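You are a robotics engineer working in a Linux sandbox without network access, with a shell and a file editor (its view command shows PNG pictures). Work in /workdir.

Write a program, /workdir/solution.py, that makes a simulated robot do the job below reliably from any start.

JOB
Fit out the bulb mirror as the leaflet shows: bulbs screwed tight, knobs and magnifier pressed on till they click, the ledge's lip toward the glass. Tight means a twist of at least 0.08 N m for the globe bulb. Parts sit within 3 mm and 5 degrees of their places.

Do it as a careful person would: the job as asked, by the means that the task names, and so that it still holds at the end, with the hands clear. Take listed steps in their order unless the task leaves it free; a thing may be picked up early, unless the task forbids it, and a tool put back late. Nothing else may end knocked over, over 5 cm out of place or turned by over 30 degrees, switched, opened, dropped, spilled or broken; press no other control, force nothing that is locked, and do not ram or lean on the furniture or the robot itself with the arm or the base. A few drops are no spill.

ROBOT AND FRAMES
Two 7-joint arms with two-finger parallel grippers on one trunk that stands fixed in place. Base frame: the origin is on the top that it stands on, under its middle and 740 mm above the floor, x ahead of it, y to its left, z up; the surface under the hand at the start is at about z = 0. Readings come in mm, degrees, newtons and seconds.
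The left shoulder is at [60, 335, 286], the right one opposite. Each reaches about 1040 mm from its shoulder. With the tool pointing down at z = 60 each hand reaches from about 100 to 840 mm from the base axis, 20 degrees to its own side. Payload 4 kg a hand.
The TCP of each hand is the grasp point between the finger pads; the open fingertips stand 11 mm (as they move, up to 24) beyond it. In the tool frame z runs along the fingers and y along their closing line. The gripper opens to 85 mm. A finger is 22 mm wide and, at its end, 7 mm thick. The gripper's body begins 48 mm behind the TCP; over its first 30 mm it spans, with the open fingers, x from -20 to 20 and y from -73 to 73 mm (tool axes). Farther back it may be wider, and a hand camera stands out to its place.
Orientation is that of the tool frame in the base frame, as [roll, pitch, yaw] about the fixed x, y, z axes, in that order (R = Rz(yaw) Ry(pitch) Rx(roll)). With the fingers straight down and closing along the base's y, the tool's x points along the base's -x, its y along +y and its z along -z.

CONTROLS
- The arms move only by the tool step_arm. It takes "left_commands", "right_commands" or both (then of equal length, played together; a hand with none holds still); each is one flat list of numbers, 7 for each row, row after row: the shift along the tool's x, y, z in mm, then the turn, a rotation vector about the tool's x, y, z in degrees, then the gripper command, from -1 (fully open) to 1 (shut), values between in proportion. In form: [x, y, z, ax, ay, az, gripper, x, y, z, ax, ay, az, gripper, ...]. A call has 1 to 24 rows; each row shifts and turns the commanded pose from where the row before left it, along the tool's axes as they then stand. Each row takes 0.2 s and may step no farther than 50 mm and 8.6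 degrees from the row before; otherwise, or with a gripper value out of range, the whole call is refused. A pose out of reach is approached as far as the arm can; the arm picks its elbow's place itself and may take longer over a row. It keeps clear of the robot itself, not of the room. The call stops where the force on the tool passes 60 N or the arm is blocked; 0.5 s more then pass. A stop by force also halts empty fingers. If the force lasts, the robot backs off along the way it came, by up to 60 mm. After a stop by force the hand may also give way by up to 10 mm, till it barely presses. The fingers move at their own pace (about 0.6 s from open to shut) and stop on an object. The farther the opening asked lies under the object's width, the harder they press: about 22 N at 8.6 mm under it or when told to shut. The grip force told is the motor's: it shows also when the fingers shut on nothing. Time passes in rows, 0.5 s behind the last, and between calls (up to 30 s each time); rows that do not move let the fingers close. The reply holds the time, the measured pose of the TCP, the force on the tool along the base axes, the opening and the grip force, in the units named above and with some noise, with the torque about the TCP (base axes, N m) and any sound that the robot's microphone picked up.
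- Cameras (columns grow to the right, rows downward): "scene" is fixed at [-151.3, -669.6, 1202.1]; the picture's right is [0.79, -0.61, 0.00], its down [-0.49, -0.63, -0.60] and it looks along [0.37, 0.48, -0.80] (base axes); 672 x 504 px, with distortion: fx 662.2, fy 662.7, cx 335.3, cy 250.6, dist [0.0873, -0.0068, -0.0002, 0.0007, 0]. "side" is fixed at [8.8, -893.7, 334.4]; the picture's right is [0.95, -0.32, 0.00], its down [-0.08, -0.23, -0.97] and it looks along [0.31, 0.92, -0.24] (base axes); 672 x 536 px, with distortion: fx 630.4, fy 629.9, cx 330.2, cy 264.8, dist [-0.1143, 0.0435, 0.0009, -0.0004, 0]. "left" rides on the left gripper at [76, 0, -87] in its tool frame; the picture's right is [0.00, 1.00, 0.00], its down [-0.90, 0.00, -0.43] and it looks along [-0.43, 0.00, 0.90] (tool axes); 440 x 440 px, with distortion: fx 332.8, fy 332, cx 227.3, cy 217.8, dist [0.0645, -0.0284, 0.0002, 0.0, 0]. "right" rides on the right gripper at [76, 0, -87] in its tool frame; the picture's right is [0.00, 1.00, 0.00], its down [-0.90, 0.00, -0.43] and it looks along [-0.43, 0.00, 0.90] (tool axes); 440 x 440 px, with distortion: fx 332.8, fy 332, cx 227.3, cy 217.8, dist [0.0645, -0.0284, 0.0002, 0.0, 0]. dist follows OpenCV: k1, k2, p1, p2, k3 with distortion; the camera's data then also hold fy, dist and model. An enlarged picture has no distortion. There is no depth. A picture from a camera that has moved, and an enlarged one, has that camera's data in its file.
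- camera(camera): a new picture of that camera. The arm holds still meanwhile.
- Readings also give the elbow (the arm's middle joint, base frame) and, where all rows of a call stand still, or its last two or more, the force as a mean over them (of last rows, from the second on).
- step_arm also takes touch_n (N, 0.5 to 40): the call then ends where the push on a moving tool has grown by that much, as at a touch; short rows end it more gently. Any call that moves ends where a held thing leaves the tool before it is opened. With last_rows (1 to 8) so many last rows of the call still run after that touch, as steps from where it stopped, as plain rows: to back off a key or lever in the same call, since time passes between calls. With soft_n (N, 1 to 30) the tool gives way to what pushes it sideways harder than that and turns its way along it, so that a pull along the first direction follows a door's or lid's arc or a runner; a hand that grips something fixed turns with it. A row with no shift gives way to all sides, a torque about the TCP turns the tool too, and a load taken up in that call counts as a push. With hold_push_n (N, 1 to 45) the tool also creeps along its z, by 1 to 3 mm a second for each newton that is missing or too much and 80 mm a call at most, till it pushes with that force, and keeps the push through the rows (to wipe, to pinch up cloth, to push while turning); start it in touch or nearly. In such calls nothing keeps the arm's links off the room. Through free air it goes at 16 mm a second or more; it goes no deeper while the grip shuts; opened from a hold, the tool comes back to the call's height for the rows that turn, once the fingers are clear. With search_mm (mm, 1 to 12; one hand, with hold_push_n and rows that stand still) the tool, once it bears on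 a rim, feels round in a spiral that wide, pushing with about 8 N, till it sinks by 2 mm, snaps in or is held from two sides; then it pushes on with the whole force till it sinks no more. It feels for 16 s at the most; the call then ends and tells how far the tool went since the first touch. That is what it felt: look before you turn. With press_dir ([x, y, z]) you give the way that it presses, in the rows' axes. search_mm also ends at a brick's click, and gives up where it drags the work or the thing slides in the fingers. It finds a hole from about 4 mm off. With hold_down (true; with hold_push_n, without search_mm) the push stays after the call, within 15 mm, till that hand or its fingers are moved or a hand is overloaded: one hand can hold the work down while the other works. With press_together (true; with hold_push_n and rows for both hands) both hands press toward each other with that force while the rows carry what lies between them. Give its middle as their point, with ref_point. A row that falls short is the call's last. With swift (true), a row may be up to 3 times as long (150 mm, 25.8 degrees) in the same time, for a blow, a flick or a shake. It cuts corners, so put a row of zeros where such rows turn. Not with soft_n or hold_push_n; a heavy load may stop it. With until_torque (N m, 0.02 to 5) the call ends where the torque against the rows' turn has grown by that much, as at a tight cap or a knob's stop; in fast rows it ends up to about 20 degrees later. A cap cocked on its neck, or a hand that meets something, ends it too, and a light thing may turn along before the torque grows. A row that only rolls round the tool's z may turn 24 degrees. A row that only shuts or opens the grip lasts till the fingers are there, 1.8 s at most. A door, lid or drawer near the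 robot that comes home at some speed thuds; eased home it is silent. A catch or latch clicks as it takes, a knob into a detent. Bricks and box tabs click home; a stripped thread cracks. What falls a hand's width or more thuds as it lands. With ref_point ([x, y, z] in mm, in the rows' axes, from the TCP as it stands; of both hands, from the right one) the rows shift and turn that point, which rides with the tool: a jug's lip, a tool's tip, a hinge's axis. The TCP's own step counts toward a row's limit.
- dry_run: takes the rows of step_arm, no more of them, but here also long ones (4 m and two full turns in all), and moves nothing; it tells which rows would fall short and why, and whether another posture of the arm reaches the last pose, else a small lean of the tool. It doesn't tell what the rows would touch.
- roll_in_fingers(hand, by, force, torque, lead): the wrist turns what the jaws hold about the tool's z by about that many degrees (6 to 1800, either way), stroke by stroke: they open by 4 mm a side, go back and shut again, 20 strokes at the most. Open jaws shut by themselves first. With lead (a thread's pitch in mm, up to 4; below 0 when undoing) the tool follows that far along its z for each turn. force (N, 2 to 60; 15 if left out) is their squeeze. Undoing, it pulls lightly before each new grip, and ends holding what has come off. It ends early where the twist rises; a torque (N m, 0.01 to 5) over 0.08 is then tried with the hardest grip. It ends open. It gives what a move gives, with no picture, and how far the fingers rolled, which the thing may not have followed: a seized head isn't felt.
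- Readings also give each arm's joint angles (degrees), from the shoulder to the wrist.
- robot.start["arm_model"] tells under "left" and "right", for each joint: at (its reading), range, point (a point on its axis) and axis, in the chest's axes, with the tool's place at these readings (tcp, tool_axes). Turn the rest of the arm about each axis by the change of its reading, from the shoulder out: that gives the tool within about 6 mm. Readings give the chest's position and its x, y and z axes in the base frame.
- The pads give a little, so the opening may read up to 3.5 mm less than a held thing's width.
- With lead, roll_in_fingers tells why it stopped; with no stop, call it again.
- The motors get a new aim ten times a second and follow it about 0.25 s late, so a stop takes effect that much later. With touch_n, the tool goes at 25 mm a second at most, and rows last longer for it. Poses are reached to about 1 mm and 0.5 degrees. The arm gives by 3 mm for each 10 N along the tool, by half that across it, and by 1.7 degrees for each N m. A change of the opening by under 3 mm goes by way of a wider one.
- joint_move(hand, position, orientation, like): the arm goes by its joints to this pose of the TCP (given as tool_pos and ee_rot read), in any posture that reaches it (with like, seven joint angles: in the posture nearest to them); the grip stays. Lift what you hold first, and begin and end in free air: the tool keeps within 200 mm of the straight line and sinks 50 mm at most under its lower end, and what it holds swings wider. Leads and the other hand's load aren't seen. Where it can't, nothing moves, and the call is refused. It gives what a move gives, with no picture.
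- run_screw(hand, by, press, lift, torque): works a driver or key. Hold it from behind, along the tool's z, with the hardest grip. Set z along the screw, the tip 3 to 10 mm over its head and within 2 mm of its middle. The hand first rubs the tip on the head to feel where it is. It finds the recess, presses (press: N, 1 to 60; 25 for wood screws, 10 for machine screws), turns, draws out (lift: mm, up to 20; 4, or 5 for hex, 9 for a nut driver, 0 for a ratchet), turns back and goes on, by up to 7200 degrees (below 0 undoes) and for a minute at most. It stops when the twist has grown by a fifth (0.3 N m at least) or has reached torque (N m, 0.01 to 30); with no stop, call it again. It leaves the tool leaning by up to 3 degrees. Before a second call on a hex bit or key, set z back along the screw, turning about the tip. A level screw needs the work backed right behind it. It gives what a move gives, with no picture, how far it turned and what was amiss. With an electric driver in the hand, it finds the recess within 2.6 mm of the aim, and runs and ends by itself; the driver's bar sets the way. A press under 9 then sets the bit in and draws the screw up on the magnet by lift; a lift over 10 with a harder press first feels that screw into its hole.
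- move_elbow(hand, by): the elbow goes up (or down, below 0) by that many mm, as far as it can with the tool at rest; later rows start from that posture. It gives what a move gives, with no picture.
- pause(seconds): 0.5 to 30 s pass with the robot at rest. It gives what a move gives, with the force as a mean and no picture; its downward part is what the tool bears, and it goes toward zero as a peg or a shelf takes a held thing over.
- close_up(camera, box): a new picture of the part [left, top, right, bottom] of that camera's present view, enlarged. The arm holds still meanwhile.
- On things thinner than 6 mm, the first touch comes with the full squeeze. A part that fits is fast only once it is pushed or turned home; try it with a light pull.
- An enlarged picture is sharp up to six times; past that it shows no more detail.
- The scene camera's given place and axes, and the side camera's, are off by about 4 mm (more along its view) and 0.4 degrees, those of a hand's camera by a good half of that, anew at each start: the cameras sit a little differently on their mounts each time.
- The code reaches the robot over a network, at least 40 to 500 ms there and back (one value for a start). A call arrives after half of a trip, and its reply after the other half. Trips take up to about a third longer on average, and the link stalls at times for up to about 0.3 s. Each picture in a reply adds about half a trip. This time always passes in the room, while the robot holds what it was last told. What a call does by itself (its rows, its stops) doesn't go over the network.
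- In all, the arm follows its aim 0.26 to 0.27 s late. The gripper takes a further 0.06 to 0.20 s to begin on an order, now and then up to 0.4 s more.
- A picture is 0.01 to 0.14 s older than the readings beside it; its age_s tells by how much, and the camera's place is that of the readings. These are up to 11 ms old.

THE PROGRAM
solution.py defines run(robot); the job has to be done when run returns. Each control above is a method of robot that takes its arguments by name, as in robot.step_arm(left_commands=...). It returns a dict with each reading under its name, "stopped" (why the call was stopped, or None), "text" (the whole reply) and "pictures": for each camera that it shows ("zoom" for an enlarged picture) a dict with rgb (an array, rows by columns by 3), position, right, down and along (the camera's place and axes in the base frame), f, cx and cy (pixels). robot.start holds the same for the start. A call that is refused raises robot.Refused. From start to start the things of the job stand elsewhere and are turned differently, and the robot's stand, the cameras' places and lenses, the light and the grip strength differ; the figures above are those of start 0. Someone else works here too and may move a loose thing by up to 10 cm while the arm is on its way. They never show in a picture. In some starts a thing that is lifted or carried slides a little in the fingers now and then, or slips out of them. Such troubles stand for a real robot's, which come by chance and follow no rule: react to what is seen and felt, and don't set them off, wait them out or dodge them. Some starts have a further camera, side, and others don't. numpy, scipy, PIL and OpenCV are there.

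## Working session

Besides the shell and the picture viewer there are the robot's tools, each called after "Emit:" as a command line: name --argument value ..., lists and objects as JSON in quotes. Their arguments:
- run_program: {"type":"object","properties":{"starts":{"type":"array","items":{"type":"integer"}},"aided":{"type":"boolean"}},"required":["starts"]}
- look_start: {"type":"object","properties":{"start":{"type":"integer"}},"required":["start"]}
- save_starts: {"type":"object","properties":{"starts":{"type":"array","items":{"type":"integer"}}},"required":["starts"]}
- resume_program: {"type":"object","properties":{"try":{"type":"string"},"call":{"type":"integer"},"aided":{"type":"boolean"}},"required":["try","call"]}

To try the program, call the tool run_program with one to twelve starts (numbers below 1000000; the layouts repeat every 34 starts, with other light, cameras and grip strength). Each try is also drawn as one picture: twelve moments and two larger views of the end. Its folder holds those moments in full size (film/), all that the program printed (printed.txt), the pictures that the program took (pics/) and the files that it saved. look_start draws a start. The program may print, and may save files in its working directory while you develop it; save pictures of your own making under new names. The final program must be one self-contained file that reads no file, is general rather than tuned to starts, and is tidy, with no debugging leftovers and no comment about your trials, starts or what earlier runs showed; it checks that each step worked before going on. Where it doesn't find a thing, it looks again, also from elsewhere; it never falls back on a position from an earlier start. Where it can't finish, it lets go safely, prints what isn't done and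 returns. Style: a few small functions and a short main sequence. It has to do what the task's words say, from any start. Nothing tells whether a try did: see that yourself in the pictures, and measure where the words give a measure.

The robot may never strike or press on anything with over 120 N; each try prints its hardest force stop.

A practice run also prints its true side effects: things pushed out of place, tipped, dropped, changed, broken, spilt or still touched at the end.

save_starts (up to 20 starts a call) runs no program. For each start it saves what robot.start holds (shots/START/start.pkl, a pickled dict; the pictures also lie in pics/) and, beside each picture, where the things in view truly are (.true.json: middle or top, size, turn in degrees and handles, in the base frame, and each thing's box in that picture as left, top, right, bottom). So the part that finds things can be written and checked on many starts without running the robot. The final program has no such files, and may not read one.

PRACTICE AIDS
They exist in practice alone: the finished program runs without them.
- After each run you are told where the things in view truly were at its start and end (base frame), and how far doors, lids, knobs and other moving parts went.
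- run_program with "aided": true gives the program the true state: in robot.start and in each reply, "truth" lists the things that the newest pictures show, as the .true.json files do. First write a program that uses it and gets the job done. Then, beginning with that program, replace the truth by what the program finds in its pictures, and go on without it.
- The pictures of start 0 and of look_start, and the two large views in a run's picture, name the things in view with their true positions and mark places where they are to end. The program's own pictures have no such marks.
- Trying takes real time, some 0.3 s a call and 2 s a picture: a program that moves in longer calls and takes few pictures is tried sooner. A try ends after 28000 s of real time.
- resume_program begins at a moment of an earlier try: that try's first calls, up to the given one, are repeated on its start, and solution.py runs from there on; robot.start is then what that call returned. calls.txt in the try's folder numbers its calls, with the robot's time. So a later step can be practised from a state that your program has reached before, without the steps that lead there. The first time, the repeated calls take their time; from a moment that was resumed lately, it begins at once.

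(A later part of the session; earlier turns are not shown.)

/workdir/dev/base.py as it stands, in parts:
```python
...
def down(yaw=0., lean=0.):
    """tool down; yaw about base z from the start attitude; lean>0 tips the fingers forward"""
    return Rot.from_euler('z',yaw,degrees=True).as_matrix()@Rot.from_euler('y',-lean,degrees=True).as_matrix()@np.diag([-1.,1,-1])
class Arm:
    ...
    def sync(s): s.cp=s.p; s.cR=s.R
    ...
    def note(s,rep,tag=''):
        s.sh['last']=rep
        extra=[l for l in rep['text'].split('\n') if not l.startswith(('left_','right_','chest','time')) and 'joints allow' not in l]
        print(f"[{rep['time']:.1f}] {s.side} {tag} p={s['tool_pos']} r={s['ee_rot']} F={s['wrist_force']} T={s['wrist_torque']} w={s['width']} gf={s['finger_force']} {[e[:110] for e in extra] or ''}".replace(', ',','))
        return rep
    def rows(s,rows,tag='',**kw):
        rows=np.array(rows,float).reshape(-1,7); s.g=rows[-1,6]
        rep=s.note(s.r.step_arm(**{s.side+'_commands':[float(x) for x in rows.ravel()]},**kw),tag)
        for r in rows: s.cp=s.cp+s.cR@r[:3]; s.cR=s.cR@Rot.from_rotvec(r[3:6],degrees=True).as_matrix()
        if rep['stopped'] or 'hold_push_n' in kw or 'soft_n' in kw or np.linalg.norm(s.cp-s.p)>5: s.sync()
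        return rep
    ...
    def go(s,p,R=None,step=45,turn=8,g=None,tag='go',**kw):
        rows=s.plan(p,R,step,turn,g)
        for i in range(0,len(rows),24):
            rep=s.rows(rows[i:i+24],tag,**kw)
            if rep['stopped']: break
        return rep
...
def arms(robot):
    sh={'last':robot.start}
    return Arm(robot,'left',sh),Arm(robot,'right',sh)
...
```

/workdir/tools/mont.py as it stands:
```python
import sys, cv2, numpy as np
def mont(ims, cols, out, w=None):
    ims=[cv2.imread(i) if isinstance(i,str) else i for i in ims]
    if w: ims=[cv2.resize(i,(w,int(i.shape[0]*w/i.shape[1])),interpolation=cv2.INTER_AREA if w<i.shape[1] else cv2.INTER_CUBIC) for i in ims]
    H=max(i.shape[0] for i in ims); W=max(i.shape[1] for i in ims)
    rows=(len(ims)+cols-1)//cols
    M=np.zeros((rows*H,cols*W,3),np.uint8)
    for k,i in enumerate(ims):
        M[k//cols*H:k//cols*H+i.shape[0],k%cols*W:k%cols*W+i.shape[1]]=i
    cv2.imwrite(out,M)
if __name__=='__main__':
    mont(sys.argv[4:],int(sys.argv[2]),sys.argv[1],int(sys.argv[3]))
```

```bash
cd /workdir && cut -c1-420 runs/010_start14/log.txt | grep -v '^right_\|^chest\|^left_el\|^left_wr\|^left_fi'; python3 tools/mont.py v/a.png 3 580 runs/010_start14/pics/*zoom.png
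```

```text
[3.1] right go p=[349.0,-452.8,299.0] r=[179.7,0.2,180.0] F=[0.2,0.2,0.8] T=[-0.02,-0.03,0.0] w=85.1 gf=0.1 
[110.64  -5.88   0.  ]
[6.2] left go p=[351.2,249.2,301.0] r=[179.9,0.2,-90.0] F=[0.0,-1.2,-0.2] T=[-0.01,-0.03,0.0] w=85.1 gf=0.0 
[9.4] left go p=[350.4,250.1,299.6] r=[179.9,0.1,-0.7] F=[0.3,0.3,0.4] T=[0.0,-0.03,0.0] w=85.1 gf=0.1 
[10.8] left go p=[322.2,357.1,199.8] r=[179.6,0.2,0.0] F=[0.3,0.1,0.4] T=[0.03,-0.03,-0.01] w=64.3 gf=0.1 
[12.1] left go p=[324.2,353.4,63.6] r=[179.9,0.1,0.2] F=[-0.1,0.0,0.0] T=[-0.01,-0.01,0.03] w=64.3 gf=0.1 
[13.4] left grip p=[324.2,353.6,63.7] r=[179.9,0.0,0.2] F=[-0.3,-1.3,0.1] T=[-0.03,0.01,-0.02] w=38.7 gf=23.8 
[14.8] left go p=[315.9,361.1,180.9] r=[179.9,0.0,0.2] F=[0.4,-0.3,0.7] T=[0.0,-0.01,0.0] w=38.7 gf=23.6 
[18.0] left go p=[250.5,-2.3,201.0] r=[179.9,0.0,0.2] F=[0.0,-0.3,-0.5] T=[0.02,-0.01,0.01] w=38.7 gf=24.0 
[20.3] left go p=[114.9,-9.2,180.1] r=[-180.0,0.0,0.2] F=[0.5,0.1,-1.0] T=[0.03,-0.02,-0.01] w=38.7 gf=24.1 
-90 every row is in reach
-60 every row is in reach
-30 every row is in reach
0 every row is in reach
30 every row is in reach
60 every row is in reach
90 every row is in reach
[23.0] left go p=[109.0,-5.2,109.6] r=[-180.0,0.0,0.1] F=[-0.4,0.0,-0.8] T=[-0.01,0.03,0.01] w=38.7 gf=24.4 
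[24.9] left go p=[107.5,-4.7,98.9] r=[-180.0,0.0,0.1] F=[-0.4,0.0,0.7] T=[0.01,0.06,0.01] w=38.7 gf=23.7 ['stopped in row 6 (left hand): the force on the tool changed by as much as was asked; the commanded pose now li']
   TRUTH globe bulb [105.0, -4.0, 77.0] 137.0 4 [40.0, 114.0]
[30.5] left roll_in_fingers p=[107.9,-4.6,99.1] r=[179.9,0.0,-20.0] F=[0.2,0.0,-0.1] T=[-0.01,-0.06,0.0] w=57.2 gf=0.1 ['fingers rolled: 20.0','strokes: 1']
time: 30.5
left_tool_pos: [107.9, -4.6, 99.1]
left_ee_rot: [179.9, 0.0, -20.0]
left_mean force: [-0.13, 0.24, -0.09]
left_width: 57.2
left_joint angles: [49.8, 30.6, -43.2, 122.6, 33.6, 39.0, -96.0]
fingers rolled: 20.0
strokes: 1
   TRUTH globe bulb [165.0, 4.0, 54.0] -7.0 74 [17.0, 91.0]
[33.5] left roll_in_fingers p=[108.0,-4.6,98.9] r=[-180.0,0.0,-20.0] F=[0.2,0.2,-0.5] T=[0.01,-0.01,-0.02] w=0.1 gf=19.3 ['fingers rolled: 0.0','strokes: 0','stopped: the jaws are shut,and hold nothing']
time: 33.5
left_tool_pos: [108.0, -4.6, 98.9]
left_ee_rot: [-180.0, 0.0, -20.0]
left_mean force: [0.19, -0.11, -0.18]
left_width: 0.1
left_joint angles: [49.8, 30.6, -43.2, 122.6, 33.6, 39.0, -96.0]
fingers rolled: 0.0
strokes: 0
stopped: the jaws are shut, and hold nothing
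   TRUTH globe bulb [145.0, 19.0, 53.0] 119.0 74 [17.0, 89.0]
[36.0] left roll_in_fingers p=[108.0,-4.6,98.9] r=[-180.0,0.0,-20.0] F=[0.0,0.0,-0.6] T=[0.03,0.01,-0.02] w=0.1 gf=19.0 ['fingers rolled: 0.0','strokes: 0','stopped: the jaws are shut,and hold nothing']
time: 36.0
left_tool_pos: [108.0, -4.6, 98.9]
left_ee_rot: [-180.0, 0.0, -20.0]
left_mean force: [-0.1, -0.16, -0.11]
left_width: 0.1
left_joint angles: [49.8, 30.6, -43.2, 122.6, 33.6, 39.0, -96.0]
fingers rolled: 0.0
strokes: 0
stopped: the jaws are shut, and hold nothing
   TRUTH globe bulb [145.0, 19.0, 53.0] 119.0 74 [17.0, 89.0]
[38.5] left roll_in_fingers p=[108.0,-4.6,98.9] r=[179.9,0.0,-20.0] F=[0.1,0.7,-0.5] T=[-0.05,0.02,-0.01] w=0.1 gf=19.1 ['fingers rolled: 0.0','strokes: 0','stopped: the jaws are shut,and hold nothing']
time: 38.5
left_tool_pos: [108.0, -4.6, 98.9]
left_ee_rot: [179.9, 0.0, -20.0]
left_mean force: [0.16, 0.03, -0.17]
left_width: 0.1
left_joint angles: [49.8, 30.6, -43.2, 122.6, 33.6, 39.0, -96.0]
fingers rolled: 0.0
strokes: 0
stopped: the jaws are shut, and hold nothing
   TRUTH globe bulb [145.0, 19.0, 53.0] 119.0 74 [17.0, 89.0]
[41.2] left roll_in_fingers p=[108.0,-4.6,98.9] r=[-180.0,0.0,-20.0] F=[0.2,-0.1,0.2] T=[0.01,-0.01,-0.01] w=0.1 gf=18.8 ['fingers rolled: 0.0','strokes: 0','stopped: the jaws are shut,and hold nothing']
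time: 41.2
left_tool_pos: [108.0, -4.6, 98.9]
left_ee_rot: [-180.0, 0.0, -20.0]
left_mean force: [-0.1, 0.02, -0.12]
left_width: 0.1
left_joint angles: [49.8, 30.6, -43.2, 122.6, 33.6, 39.0, -96.0]
fingers rolled: 0.0
strokes: 0
stopped: the jaws are shut, and hold nothing
   TRUTH globe bulb [145.0, 19.0, 53.0] 119.0 74 [17.0, 89.0]
[42.8] left go p=[106.7,-5.4,217.3] r=[179.8,-0.1,-20.0] F=[0.3,-0.3,0.3] T=[0.01,0.02,0.01] w=0.1 gf=19.6 
   TRUTH bulb mirror frame [236.0, -9.0, 28.0] 174.0 1 [3.0, 53.0]
```

View /workdir/v/a.png

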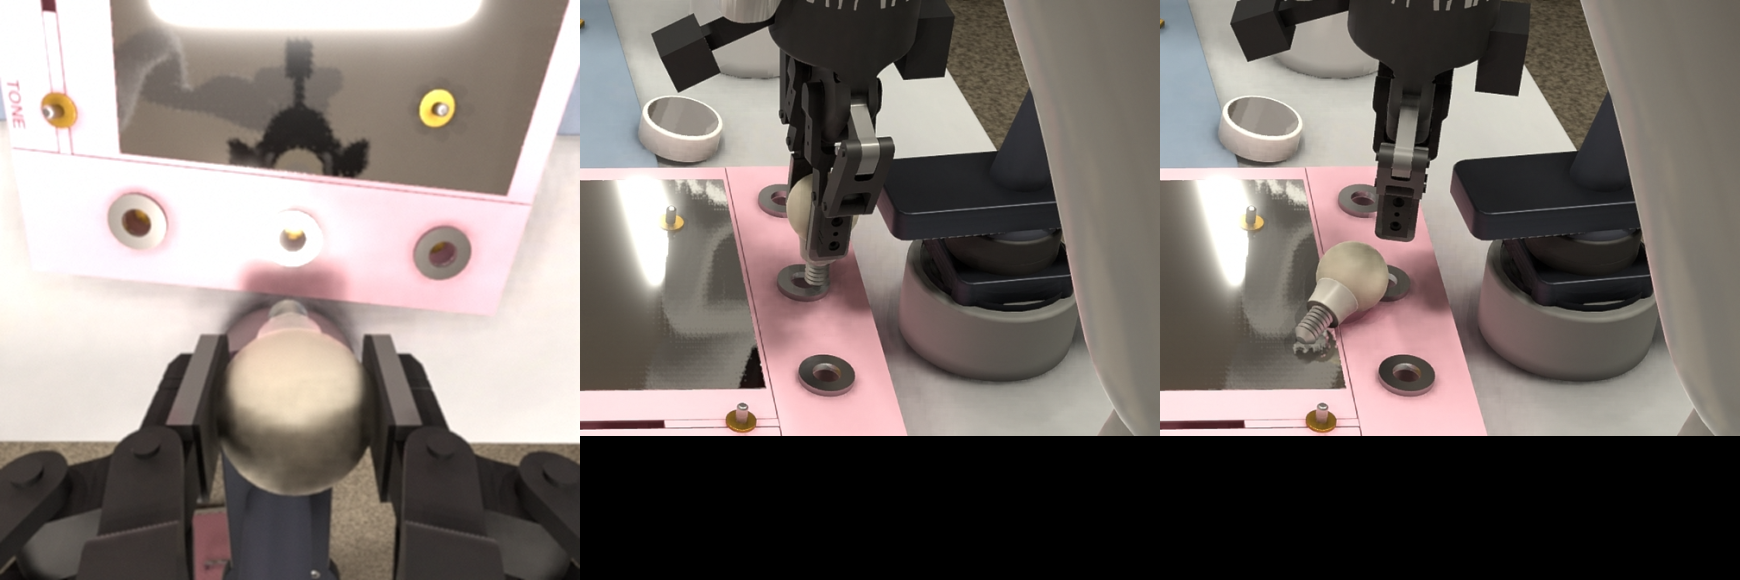

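```bash
cd /workdir
cat > dev/e9.py <<'E'
import sys
def run(robot):
    sys.stdout=open('log.txt','w')
    L,R=arms(robot)
    L.note=lambda rep,tag='': (L.sh.__setitem__('last',rep),rep)[1]
    R.go([350,-450,300])
    def rel(p,step,Rg=None,**kw):
        L.sync(); Rg=down(180) if Rg is None else Rg
        L.go(p,Rg,step=step,**kw); e=L.p-p; return f"{e} {Rot.from_matrix(L.R@Rg.T).as_rotvec(degrees=True)}"
    sg=1 if L['joint angles'][6]>0 else -1
    L.go([350,250,300],down(sg*90)); L.go([350,250,300],down(sg*179))
    for xy in ([321,357],[400,0]):
        print(xy,rel([*xy,250],45),L['joint angles'])
        for step in (45,15):
            for z in (130,250):
                print(' fast',step,z,rel([*xy,z],step),end=' | '); L.note(robot.pause(seconds=1)); print(L.p-[*xy,z],L['joint angles'])
        for z in (180,150,140,135,130,125,120,120,120,120): print(' stage',z,rel([*xy,z],20))
        for dx in (1,2,3,2,1,0,-1): print(' dx',dx,rel([xy[0]+dx,xy[1],120],20))
    sys.stdout.flush()
E
cat dev/base.py dev/e9.py > solution.py
```

```text
(no output)
```

Emit:
run_program --starts '[14,4]' --aided true

```text
start 14: the program ran to its end; ended at 75 s after 55 calls; force stops 0; side effects: none; picture: runs/011_start14/film.png
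truly, at the start (base frame, mm): bulb mirror frame middle [236.0, -9.0, 28.0], turned 174.0 degrees; phone ledge middle [215.0, -349.0, 13.0], turned 55.0 degrees; globe bulb middle [458.0, 196.0, 41.0], turned 150.0 degrees; globe bulb middle [192.0, 281.0, 41.0], turned -106.0 degrees; globe bulb middle [321.0, 357.0, 41.0], turned 138.0 degrees; globe bulb middle [198.0, 352.0, 41.0], turned 78.0 degrees; globe bulb middle [473.0, 282.0, 41.0], turned -172.0 degrees; globe bulb middle [185.0, 200.0, 41.0], turned 86.0 degrees; dimmer knob middle [452.0, -399.0, 16.0], turned -71.0 degrees; dimmer knob middle [333.0, -406.0, 16.0], turned 156.0 degrees; round magnifier middle [137.0, -212.0, 12.0], turned 20.0 degrees; bulb holder middle [337.0, 252.0, 17.0], turned -91.0 degrees; bulb mirror leaflet middle [636.0, -38.0, 133.0], turned -93.0 degrees; blue work board middle [331.0, -38.0, 8.0], turned -91.0 degrees; dressing table light button middle [738.0, -480.0, 363.0], slid to -0.0 (shut 0.0, open 3.0)
truly, at the end (base frame, mm): bulb mirror frame middle [236.0, -9.0, 28.0], turned 174.0 degrees; phone ledge middle [215.0, -349.0, 13.0], turned 55.0 degrees; globe bulb middle [458.0, 196.0, 41.0], turned 150.0 degrees; globe bulb middle [192.0, 281.0, 41.0], turned -106.0 degrees; globe bulb middle [321.0, 357.0, 41.0], turned 138.0 degrees; globe bulb middle [198.0, 352.0, 41.0], turned 78.0 degrees; globe bulb middle [473.0, 282.0, 41.0], turned -172.0 degrees; globe bulb middle [185.0, 200.0, 41.0], turned 86.0 degrees; dimmer knob middle [452.0, -399.0, 16.0], turned -71.0 degrees; dimmer knob middle [333.0, -406.0, 16.0], turned 156.0 degrees; round magnifier middle [137.0, -212.0, 12.0], turned 20.0 degrees; blue work board middle [331.0, -38.0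, 8.0], turned -91.0 degrees; bulb mirror leaflet middle [636.0, -38.0, 133.0], turned -93.0 degrees; bulb holder middle [337.0, 252.0, 17.0], turned -91.0 degrees; dressing table light button middle [738.0, -480.0, 363.0], slid to -0.0 (shut 0.0, open 3.0)
truly, parts that move: dressing table light button slides from 0 (shut) to 3 (open) mm: -0 at the start, -0 to -0 on the way, -0 at the end

start 4: the program ran to its end; ended at 68 s after 55 calls; force stops 0; side effects: none; picture: runs/011_start4/film.png
truly, at the start (base frame, mm): bulb mirror frame middle [358.0, -95.0, 29.0], turned -90.0 degrees; phone ledge middle [224.0, -388.0, 13.0], turned 73.0 degrees; globe bulb middle [333.0, 322.0, 41.0], turned -93.0 degrees; globe bulb middle [400.0, 314.0, 41.0], turned 17.0 degrees; globe bulb middle [323.0, 100.0, 41.0], turned 5.0 degrees; globe bulb middle [470.0, 299.0, 41.0], turned 78.0 degrees; globe bulb middle [228.0, 300.0, 41.0], turned -91.0 degrees; globe bulb middle [212.0, 169.0, 41.0], turned -25.0 degrees; dimmer knob middle [333.0, -454.0, 16.0], turned -122.0 degrees; dimmer knob middle [196.0, -189.0, 16.0], turned 133.0 degrees; round magnifier middle [322.0, -311.0, 15.0], turned 12.0 degrees; bulb mirror leaflet middle [643.0, -95.0, 133.0], turned -90.0 degrees; bulb holder middle [363.0, 195.0, 17.0], turned -90.0 degrees; blue work board middle [363.0, -95.0, 8.0], turned -90.0 degrees; dressing table light button middle [738.0, -530.0, 363.0], slid to -0.0 (shut 0.0, open 3.0)
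truly, at the end (base frame, mm): bulb mirror frame middle [358.0, -95.0, 29.0], turned -90.0 degrees; phone ledge middle [224.0, -388.0, 13.0], turned 73.0 degrees; globe bulb middle [333.0, 322.0, 41.0], turned -93.0 degrees; globe bulb middle [400.0, 314.0, 41.0], turned 17.0 degrees; globe bulb middle [323.0, 100.0, 41.0], turned 5.0 degrees; globe bulb middle [470.0, 299.0, 41.0], turned 78.0 degrees; globe bulb middle [228.0, 300.0, 41.0], turned -91.0 degrees; globe bulb middle [212.0, 169.0, 41.0], turned -25.0 degrees; dimmer knob middle [333.0, -454.0, 16.0], turned -122.0 degrees; dimmer knob middle [196.0, -189.0, 16.0], turned 133.0 degrees; round magnifier middle [322.0, -311.0, 15.0], turned 12.0 degrees; blue work board middle [363.0, -95.0, 8.0], turned -90.0 degrees; bulb holder middle [363.0, 195.0, 17.0], turned -90.0 degrees; bulb mirror leaflet middle [643.0, -95.0, 133.0], turned -90.0 degrees; dressing table light button middle [738.0, -530.0, 363.0], slid to -0.0 (shut 0.0, open 3.0)
truly, parts that move: dressing table light button slides from 0 (shut) to 3 (open) mm: -0 at the start, -0 to -0 on the way, -0 at the end
```

```bash
cd /workdir && for d in runs/011*; do echo $d; cut -c1-200 $d/log.txt; done
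```

```text
runs/011_start14
[3.1] right go p=[349.0,-452.8,299.0] r=[179.7,0.2,180.0] F=[0.2,0.2,0.8] T=[-0.02,-0.03,0.0] w=85.1 gf=0.1 
[321, 357] [0.1 1.2 2.4] [-0.2 -0.2  0.3] [-46.2, -1.8, -37.8, 118.8, -1.5, 62.5, 8.9]
 fast 45 130 [ 1.8 -2.8 -3. ] [ 0.4  0.3 -0.3] | [ 1.9 -2.8 -2.6] [-38.1, 16.4, -39.7, 132.7, 18.7, 36.1, -15.4]
 fast 45 250 [-2.1  2.7  1.7] [ 0.2 -0.2  0.3] | [-2.   2.6  1.9] [-51.2, -2.0, -42.5, 118.9, -1.4, 62.6, 9.1]
 fast 15 130 [-1.8 -1.4 -1. ] [ 0.   0.3 -0.2] | [-1.7 -1.2 -0.6] [-40.7, 16.0, -41.5, 133.0, 18.0, 36.4, -14.1]
 fast 15 250 [ 0.5 -0.7  0.4] [ 0.1 -0.1  0.3] | [ 0.5 -0.9  0.1] [-51.5, -1.5, -43.8, 118.9, -1.1, 62.1, 8.0]
 stage 180 [ 1.7 -1.  -1.2] [-0.1  0.2 -0.2]
 stage 150 [-0.7  0.   0. ] [-0.2  0.  -0.1]
 stage 140 [ 1.4 -0.2  0.5] [-0.2 -0.1 -0.1]
 stage 135 [0.5 1.  0.8] [ 0.3 -0.2  0.4]
 stage 130 [-1.  -0.6  0.4] [-0.2 -0.1 -0.1]
 stage 125 [0.4 0.1 0.5] [ 0.1  0.2 -0.1]
 stage 120 [-0.7  0.2 -0.8] [ 0.1  0.2 -0.1]
 stage 120 [-1.1  0.2  0. ] [ 0.  -0.3  0.4]
 stage 120 [0.5 1.2 0.2] [ 0.1  0.2 -0.1]
 stage 120 [ 0.3 -0.5  0.1] [ 0.  -0.3  0. ]
 dx 1 [-0.7 -0.3  0.2] [ 0.1  0.2 -0. ]
 dx 2 [-0.4 -0.5 -0.5] [ 0.1  0.2 -0. ]
 dx 3 [-0.2  0.5 -0.4] [-0.5 -0.2 -0. ]
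 dx 2 [-0.1  0.6  0.7] [-0.  -0.3  0. ]
 dx 1 [ 0.9 -0.4 -0.7] [ 0.1  0.2 -0. ]
 dx 0 [-0.4 -0.2  0.5] [ 0.1  0.2 -0. ]
 dx -1 [ 0.6  0.6 -0.9] [-0.  -0.2  0. ]
[400, 0] [-1.4  1.  -0.7] [ 0.2  0.3 -0. ] [17.8, 31.4, -42.9, 83.8, 21.6, 73.6, -62.7]
 fast 45 130 [-0.3  0.2  0.2] [-0.2  0.1  0. ] | [0.7 0.5 0.8] [19.8, 39.2, -38.5, 95.2, 28.2, 55.4, -68.2]
 fast 45 250 [-0.7 -3.6  3. ] [-0.2 -0.5  0.1] | [-1.  -3.6  2.3] [18.2, 31.3, -43.1, 83.4, 22.0, 73.6, -63.4]
 fast 15 130 [-2.4  1.1 -2.1] [0.1 0.3 0.1] | [-2.3  1.2 -1.6] [20.0, 39.4, -38.5, 95.3, 28.4, 55.7, -68.7]
 fast 15 250 [ 2.8  1.  -1.5] [ 0.   0.1 -0.4] | [ 2.7  0.9 -1.8] [17.4, 31.8, -43.2, 83.7, 22.0, 73.4, -62.2]
 stage 180 [0.2 1.1 0.4] [ 0.1 -0.3  0.1]
 stage 150 [ 0.1 -1.7  0.5] [0.2 0.2 0.1]
 stage 140 [-0.5 -0.2  0.7] [-0.4  0.3  0.1]
 stage 135 [-0.3 -0.1  0. ] [ 0.1 -0.3 -0.4]
 stage 130 [ 0.   0.7 -0.8] [0.2 0.2 0.2]
 stage 125 [ 0.1  0.1 -0.1] [ 0.1 -0.3  0.2]
 stage 120 [ 0.1  0.1 -0.2] [-0.4  0.2 -0.4]
 stage 120 [-0.1  0.1  0. ] [0.1 0.1 0.2]
 stage 120 [-0.3 -0.1  0. ] [ 0.  -0.4  0.2]
 stage 120 [ 0.8 -0.   0.1] [ 0.1  0.1 -0.3]
 dx 1 [-0.2 -0.1 -0.1] [0.1 0.1 0.2]
 dx 2 [ 0.2 -0.5  0.2] [0.1 0.1 0.2]
 dx 3 [-0.3 -0.6  0.3] [-0.5 -0.3 -0.3]
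 dx 2 [0.1 0.7 0. ] [0.1 0.2 0.2]
 dx 1 [-0.2 -0.5  0. ] [ 0.1  0.1 -0.3]
 dx 0 [-0.2  0.5 -0.2] [ 0.  -0.1  0.1]
 dx -1 [-0.2  0.8  0.6] [ 0.  -0.1  0.1]
runs/011_start4
[2.0] right go p=[348.9,-451.1,299.5] r=[179.8,0.2,-180.0] F=[0.7,-0.2,-0.3] T=[-0.04,-0.02,0.01] w=85.0 gf=0.0 
[321, 357] [-0.3  0.  -1.3] [ 0.   0.1 -0.4] [-6.2, -2.0, 0.0, 120.1, 0.0, 62.0, 6.6]
 fast 45 130 [1.3 1.7 1.5] [ 0.1  0.1 -0. ] | [1.6 1.3 2. ] [-6.2, 11.3, 0.1, 133.5, 0.1, 35.1, 6.3]
 fast 45 250 [ 0.3 -0.6 -1.2] [ 0.1 -0.3  0. ] | [ 0.3 -0.3 -1.2] [-5.9, -2.1, 0.1, 120.2, 0.1, 61.8, 6.0]
 fast 15 130 [-1.5 -1.5  0.7] [0.1 0.  0.1] | [-1.2 -1.5  0.6] [-5.8, 11.2, 0.1, 134.2, 0.1, 34.6, 5.7]
 fast 15 250 [-0.1  1.7 -0.7] [ 0.1 -0.2  0.1] | [ 0.1  1.7 -1. ] [-6.0, -2.1, 0.4, 120.1, 0.1, 61.9, 6.3]
 stage 180 [ 1.  -0.7  1.4] [-0.4  0.2  0.1]
 stage 150 [ 0.9 -0.2 -1. ] [-0.   0.1  0. ]
 stage 140 [-0.2 -0.4  0.6] [ 0.1  0.1 -0. ]
 stage 135 [-0.7  0.4  0.7] [ 0.1  0.1 -0. ]
 stage 130 [ 0.5  0.1 -0.6] [-0.2 -0.3 -0. ]
 stage 125 [0.1 0.  0.1] [ 0.   0.1 -0.5]
 stage 120 [ 0.  -0.8  0.4] [0.1 0.  0.3]
 stage 120 [-0.5  1.1 -1. ] [ 0.1 -0.1 -0.2]
 stage 120 [0.3 0.1 0.2] [0.1 0.  0.3]
 stage 120 [ 0.  -0.8  0.5] [ 0.1 -0.1 -0.2]
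 dx 1 [-0.1  0.3 -0.1] [-0.2 -0.   0.2]
 dx 2 [-0.3 -0.4  0.5] [-0.1 -0.   0.1]
 dx 3 [-1.   0.7 -0.6] [-0.1  0.1  0.1]
 dx 2 [ 0.7 -0.5 -0.1] [ 0.1 -0.1 -0.4]
 dx 1 [-0.4 -0.5 -0.1] [ 0.2 -0.1  0.1]
 dx 0 [-0.2  0.4  0. ] [-0.2  0.2  0.1]
 dx -1 [ 0.3 -0.3 -0.1] [-0.2  0.2  0.1]
[400, 0] [-1.1  0.8  0.1] [ 0.1 -0.  -0.1] [37.3, 25.5, -10.2, 84.8, 4.8, 70.2, -48.1]
 fast 45 130 [-0.3  0.2 -1.2] [ 0.1 -0.  -0.1] | [-0.5  0.4 -1.3] [38.1, 33.7, -8.9, 96.0, 6.5, 50.7, -49.5]
 fast 45 250 [ 0.3 -2.2  1.8] [-0.1 -0.1 -0.1] | [ 0.3 -2.2  1.8] [37.8, 25.7, -9.7, 84.1, 4.5, 70.5, -48.0]
 fast 15 130 [ 1.   0.3 -0.6] [ 0.1 -0.  -0.1] | [ 1.   0.3 -0.1] [38.3, 33.7, -8.5, 95.7, 6.1, 51.0, -49.2]
 fast 15 250 [-0.9  0.  -0.6] [-0.1 -0.1 -0.1] | [-0.6  0.2 -1.2] [37.9, 25.5, -9.3, 84.9, 4.3, 69.9, -47.7]
 stage 180 [-0.5 -0.7  0.3] [0.1 0.  0.4]
 stage 150 [ 1.1  0.9 -1.6] [ 0.1 -0.  -0.1]
 stage 140 [-1.  -0.3  0.1] [ 0.1 -0.  -0.1]
 stage 135 [0.2 0.6 0.7] [-0.   0.  -0.1]
 stage 130 [-0.5 -0.3  0.1] [ 0.1 -0.  -0.1]
 stage 125 [ 0.   0.6 -0.2] [-0.4  0.3  0.4]
 stage 120 [ 0.5 -0.3  0.1] [ 0.1 -0.  -0.1]
 stage 120 [-0.9  0.3 -0.4] [ 0.1 -0.  -0.1]
 stage 120 [ 0.6 -0.4  1.2] [-0.   0.  -0.1]
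 stage 120 [ 0.  -0.5  0. ] [ 0.1 -0.  -0.1]
 dx 1 [-0.3  0.4 -0.2] [-0.2 -0.4  0.4]
 dx 2 [ 0.1 -0.5  0.3] [ 0.1 -0.  -0.1]
 dx 3 [ 0.5 -0.2  0. ] [ 0.1 -0.  -0.1]
 dx 2 [ 0.2  0.4 -0.3] [ 0.1 -0.  -0.1]
 dx 1 [-0.3  0.4 -0.5] [-0.3  0.3 -0.1]
 dx 0 [-0.3  0.   0.6] [0.1 0.  0.4]
 dx -1 [-0.1  0.6 -0.6] [ 0.1  0.1 -0.1]
```

```bash
cd /workdir && cat > dev/e9.py <<'E'
import sys
def run(robot):
    sys.stdout=open('log.txt','w')
    L,R=arms(robot)
    L.note=lambda rep,tag='': (L.sh.__setitem__('last',rep),rep)[1]
    R.go([350,-450,300])
    sg=1 if L['joint angles'][6]>0 else -1
    L.go([350,250,300],down(sg*90)); L.go([350,250,300],down(sg*179)); L.go([350,100,200],down(180))
    L.sync(); L.sync=lambda:None
    def t(tag,row,n=1,**kw):
        L.rows([row+[-1]]*n,**kw); print(tag,row,n,L.p-L.cp,Rot.from_matrix(L.R@L.cR.T).as_rotvec(degrees=True),L['joint angles'])
    for i in range(3): t('zero',[0,0,0,0,0,0])
    for i in range(5): t('z',[0,0,5,0,0,0])
    for i in range(4): t('x',[.3,0,0,0,0,0])
    for i in range(4): t('x',[-.3,0,0,0,0,0])
    for i in range(4): t('ry',[0,0,0,0,.15,0])
    for i in range(4): t('ry',[0,0,0,0,-.15,0])
    for i in range(2): t('z',[0,0,-2,0,0,0],10); t('z',[0,0,2,0,0,0],10)
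    for i in range(2): t('z',[0,0,-40,0,0,0],3); t('z',[0,0,40,0,0,0],3)
    for i in range(2): t('zt',[0,0,-2,0,0,0],3,touch_n=5); t('zt',[0,0,2,0,0,0],3,touch_n=5)
    for i in range(3): t('zero',[0,0,0,0,0,0],5)
    sys.stdout.flush()
E
cat dev/base.py dev/e9.py > solution.py
```

```text
(no output)
```

Emit:
run_program --starts '[14]' --aided true

```text
start 14: the program ran to its end; ended at 61 s after 43 calls; force stops 0; side effects: none; picture: runs/012_start14/film.png
truly, at the start (base frame, mm): bulb mirror frame middle [236.0, -9.0, 28.0], turned 174.0 degrees; phone ledge middle [215.0, -349.0, 13.0], turned 55.0 degrees; globe bulb middle [458.0, 196.0, 41.0], turned 150.0 degrees; globe bulb middle [192.0, 281.0, 41.0], turned -106.0 degrees; globe bulb middle [321.0, 357.0, 41.0], turned 138.0 degrees; globe bulb middle [198.0, 352.0, 41.0], turned 78.0 degrees; globe bulb middle [473.0, 282.0, 41.0], turned -172.0 degrees; globe bulb middle [185.0, 200.0, 41.0], turned 86.0 degrees; dimmer knob middle [452.0, -399.0, 16.0], turned -71.0 degrees; dimmer knob middle [333.0, -406.0, 16.0], turned 156.0 degrees; round magnifier middle [137.0, -212.0, 12.0], turned 20.0 degrees; bulb holder middle [337.0, 252.0, 17.0], turned -91.0 degrees; bulb mirror leaflet middle [636.0, -38.0, 133.0], turned -93.0 degrees; blue work board middle [331.0, -38.0, 8.0], turned -91.0 degrees; dressing table light button middle [738.0, -480.0, 363.0], slid to -0.0 (shut 0.0, open 3.0)
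truly, at the end (base frame, mm): bulb mirror frame middle [236.0, -9.0, 28.0], turned 174.0 degrees; phone ledge middle [215.0, -349.0, 13.0], turned 55.0 degrees; globe bulb middle [458.0, 196.0, 41.0], turned 150.0 degrees; globe bulb middle [192.0, 281.0, 41.0], turned -106.0 degrees; globe bulb middle [321.0, 357.0, 41.0], turned 138.0 degrees; globe bulb middle [198.0, 352.0, 41.0], turned 78.0 degrees; globe bulb middle [473.0, 282.0, 41.0], turned -172.0 degrees; globe bulb middle [185.0, 200.0, 41.0], turned 86.0 degrees; dimmer knob middle [452.0, -399.0, 16.0], turned -71.0 degrees; dimmer knob middle [333.0, -406.0, 16.0], turned 156.0 degrees; round magnifier middle [137.0, -212.0, 12.0], turned 20.0 degrees; bulb holder middle [337.0, 252.0, 17.0], turned -91.0 degrees; blue work board middle [331.0, -38.0, 8.0], turned -91.0 degrees; bulb mirror leaflet middle [636.0, -38.0, 133.0], turned -93.0 degrees; dressing table light button middle [738.0, -480.0, 363.0], slid to -0.0 (shut 0.0, open 3.0)
truly, parts that move: dressing table light button slides from 0 (shut) to 3 (open) mm: -0 at the start, -0 to -0 on the way, -0 at the end
```

```bash
cd /workdir && for d in runs/012*; do echo $d; cut -c1-200 $d/log.txt; done
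```

```text
runs/012_start14
[3.2] right go p=[349.2,-452.4,298.7] r=[179.7,0.2,180.0] F=[0.5,0.5,0.7] T=[-0.05,0.0,0.0] w=85.1 gf=0.1 
zero [0, 0, 0, 0, 0, 0] 1 [0. 0. 0.] [0. 0. 0.] [0.1, 23.7, -51.2, 108.3, 21.6, 58.3, -60.6]
zero [0, 0, 0, 0, 0, 0] 1 [0. 0. 0.] [0. 0. 0.] [0.1, 23.7, -51.2, 108.3, 21.6, 58.3, -60.6]
zero [0, 0, 0, 0, 0, 0] 1 [0. 0. 0.] [0. 0. 0.] [0.1, 23.7, -51.2, 108.3, 21.6, 58.3, -60.6]
z [0, 0, 5, 0, 0, 0] 1 [-0.69 -0.7  -0.8 ] [ 0.1  0.1 -0. ] [0.7, 24.2, -50.8, 108.9, 22.0, 57.4, -61.2]
z [0, 0, 5, 0, 0, 0] 1 [ 0.12 -0.7  -0.8 ] [ 0.1  0.1 -0.1] [0.3, 25.2, -51.6, 109.3, 23.4, 56.9, -62.4]
z [0, 0, 5, 0, 0, 0] 1 [-0.07 -0.8  -0.8 ] [0. 0. 0.] [0.7, 25.5, -51.2, 109.9, 23.8, 56.0, -62.8]
z [0, 0, 5, 0, 0, 0] 1 [ 1.43 -1.7  -0.6 ] [ 0.1  0.1 -0. ] [1.3, 26.2, -50.6, 110.0, 24.4, 55.4, -63.3]
z [0, 0, 5, 0, 0, 0] 1 [ 1.44 -0.6   0.8 ] [ 0.1  0.1 -0. ] [1.3, 26.4, -50.3, 110.5, 24.7, 54.7, -63.4]
x [0.3, 0, 0, 0, 0, 0] 1 [ 1.04 -1.6   0.9 ] [ 0.1 -0.  -0. ] [1.5, 26.4, -50.3, 110.4, 24.7, 54.8, -63.6]
x [0.3, 0, 0, 0, 0, 0] 1 [ 0.64 -1.5   0.8 ] [0. 0. 0.] [1.5, 26.5, -50.3, 110.4, 24.7, 54.7, -63.6]
x [0.3, 0, 0, 0, 0, 0] 1 [ 0.34 -1.5   0.8 ] [0. 0. 0.] [1.5, 26.4, -50.3, 110.4, 24.7, 54.7, -63.6]
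x [0.3, 0, 0, 0, 0, 0] 1 [ 1.04 -1.5   0.8 ] [0. 0. 0.] [1.5, 26.6, -50.2, 110.2, 24.8, 54.8, -63.5]
x [-0.3, 0, 0, 0, 0, 0] 1 [ 1.34 -1.5   0.8 ] [0. 0. 0.] [1.5, 26.5, -50.2, 110.2, 24.8, 54.8, -63.5]
x [-0.3, 0, 0, 0, 0, 0] 1 [ 1.64 -1.5   0.8 ] [0. 0. 0.] [1.5, 26.5, -50.2, 110.2, 24.8, 54.8, -63.5]
x [-0.3, 0, 0, 0, 0, 0] 1 [ 0.44 -1.4   0.6 ] [0. 0. 0.] [1.5, 26.4, -50.3, 110.5, 24.7, 54.7, -63.6]
x [-0.3, 0, 0, 0, 0, 0] 1 [-0.06 -1.2   0.7 ] [0. 0. 0.] [1.5, 26.3, -50.3, 110.6, 24.6, 54.6, -63.6]
ry [0, 0, 0, 0, 0.15, 0] 1 [ 0.04 -1.2   0.8 ] [-0.    0.15 -0.  ] [1.5, 26.3, -50.3, 110.6, 24.6, 54.6, -63.6]
ry [0, 0, 0, 0, 0.15, 0] 1 [-0.16 -1.2   0.6 ] [ 0.  -0.1  0. ] [1.6, 26.0, -50.2, 111.0, 24.9, 54.1, -63.9]
ry [0, 0, 0, 0, 0.15, 0] 1 [-0.06 -1.2   0.8 ] [ 0.   -0.05 -0.  ] [1.6, 25.9, -50.2, 111.0, 24.9, 54.1, -63.9]
ry [0, 0, 0, 0, 0.15, 0] 1 [-0.06 -1.2   0.7 ] [0.  0.2 0. ] [1.6, 26.0, -50.2, 111.0, 24.9, 54.1, -63.9]
ry [0, 0, 0, 0, -0.15, 0] 1 [ 0.84 -1.6  -0.4 ] [0.   0.05 0.  ] [1.7, 26.2, -50.1, 111.0, 25.0, 54.0, -64.0]
ry [0, 0, 0, 0, -0.15, 0] 1 [-0.26 -1.4  -0.4 ] [ 0.  -0.2 -0. ] [1.7, 26.0, -50.1, 111.1, 25.0, 53.9, -64.0]
ry [0, 0, 0, 0, -0.15, 0] 1 [-0.16 -1.4  -0.3 ] [ 0.   -0.35 -0.  ] [1.7, 26.0, -50.1, 111.1, 25.0, 53.9, -64.0]
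ry [0, 0, 0, 0, -0.15, 0] 1 [ 0.44 -1.3   0.2 ] [-0.  0. -0.] [1.5, 26.4, -50.2, 110.6, 24.7, 54.5, -63.6]
z [0, 0, -2, 0, 0, 0] 10 [-1.49 -1.5   0.2 ] [-0.  0. -0.] [0.4, 24.3, -51.5, 108.9, 22.4, 57.5, -61.7]
z [0, 0, 2, 0, 0, 0] 10 [ 0.34 -1.   -0.8 ] [ 0.1  0.1 -0. ] [1.9, 26.2, -49.6, 110.7, 24.4, 54.3, -63.3]
z [0, 0, -2, 0, 0, 0] 10 [ 1.21 -1.9   0.1 ] [ 0.  0. -0.] [0.7, 24.4, -50.8, 108.5, 22.2, 57.6, -61.2]
z [0, 0, 2, 0, 0, 0] 10 [-0.36 -1.4   0.2 ] [ 0.1  0.1 -0.1] [1.6, 26.3, -50.2, 110.6, 24.6, 54.6, -63.6]
z [0, 0, -40, 0, 0, 0] 3 [0.13 1.4  0.1 ] [-0.1 -0.1 -0.1] [-6.0, 17.0, -56.8, 97.0, 14.7, 73.9, -53.7]
z [0, 0, 40, 0, 0, 0] 3 [ 1.04 -0.3   1.6 ] [ 0.2  0.2 -0. ] [1.1, 26.5, -50.7, 110.3, 24.7, 55.1, -63.5]
z [0, 0, -40, 0, 0, 0] 3 [ 1.23  0.2  -0.1 ] [-0.1 -0.1  0. ] [-5.8, 17.4, -57.0, 96.8, 15.1, 74.0, -54.1]
z [0, 0, 40, 0, 0, 0] 3 [ 0.14  1.6  -0.8 ] [ 0.2  0.2 -0. ] [1.0, 26.4, -50.5, 110.9, 24.8, 54.5, -63.4]
zt [0, 0, -2, 0, 0, 0] 3 [ 1.13  0.5  -0.  ] [-0.  0. -0.] [0.7, 25.8, -50.9, 110.2, 24.1, 55.4, -62.8]
zt [0, 0, 2, 0, 0, 0] 3 [ 0.64 -0.6  -1.1 ] [ 0.1  0.1 -0. ] [1.5, 26.5, -50.2, 110.7, 24.8, 54.4, -63.6]
zt [0, 0, -2, 0, 0, 0] 3 [-0.07 -1.4   1.3 ] [-0.  0. -0.] [1.0, 25.7, -50.8, 110.0, 23.9, 55.6, -62.9]
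zt [0, 0, 2, 0, 0, 0] 3 [-0.66 -1.    0.7 ] [ 0.1  0.1 -0. ] [1.6, 26.2, -50.2, 110.7, 24.5, 54.6, -63.5]
zero [0, 0, 0, 0, 0, 0] 5 [-0.56 -1.    0.9 ] [-0.  0. -0.] [1.5, 26.2, -50.2, 110.7, 24.5, 54.6, -63.5]
zero [0, 0, 0, 0, 0, 0] 5 [-0.56 -1.    0.9 ] [-0.  0. -0.] [1.5, 26.2, -50.2, 110.7, 24.5, 54.6, -63.5]
zero [0, 0, 0, 0, 0, 0] 5 [-0.56 -1.    0.9 ] [-0.  0. -0.] [1.5, 26.2, -50.2, 110.7, 24.5, 54.6, -63.5]
```

```bash
cd /workdir
python3 tools/mont.py v/a.png 7 252 $(ls runs/008_start54/pics/*zoom.png) $(ls runs/008_start48/pics/*zoom.png)
```

```text
(no output)
```

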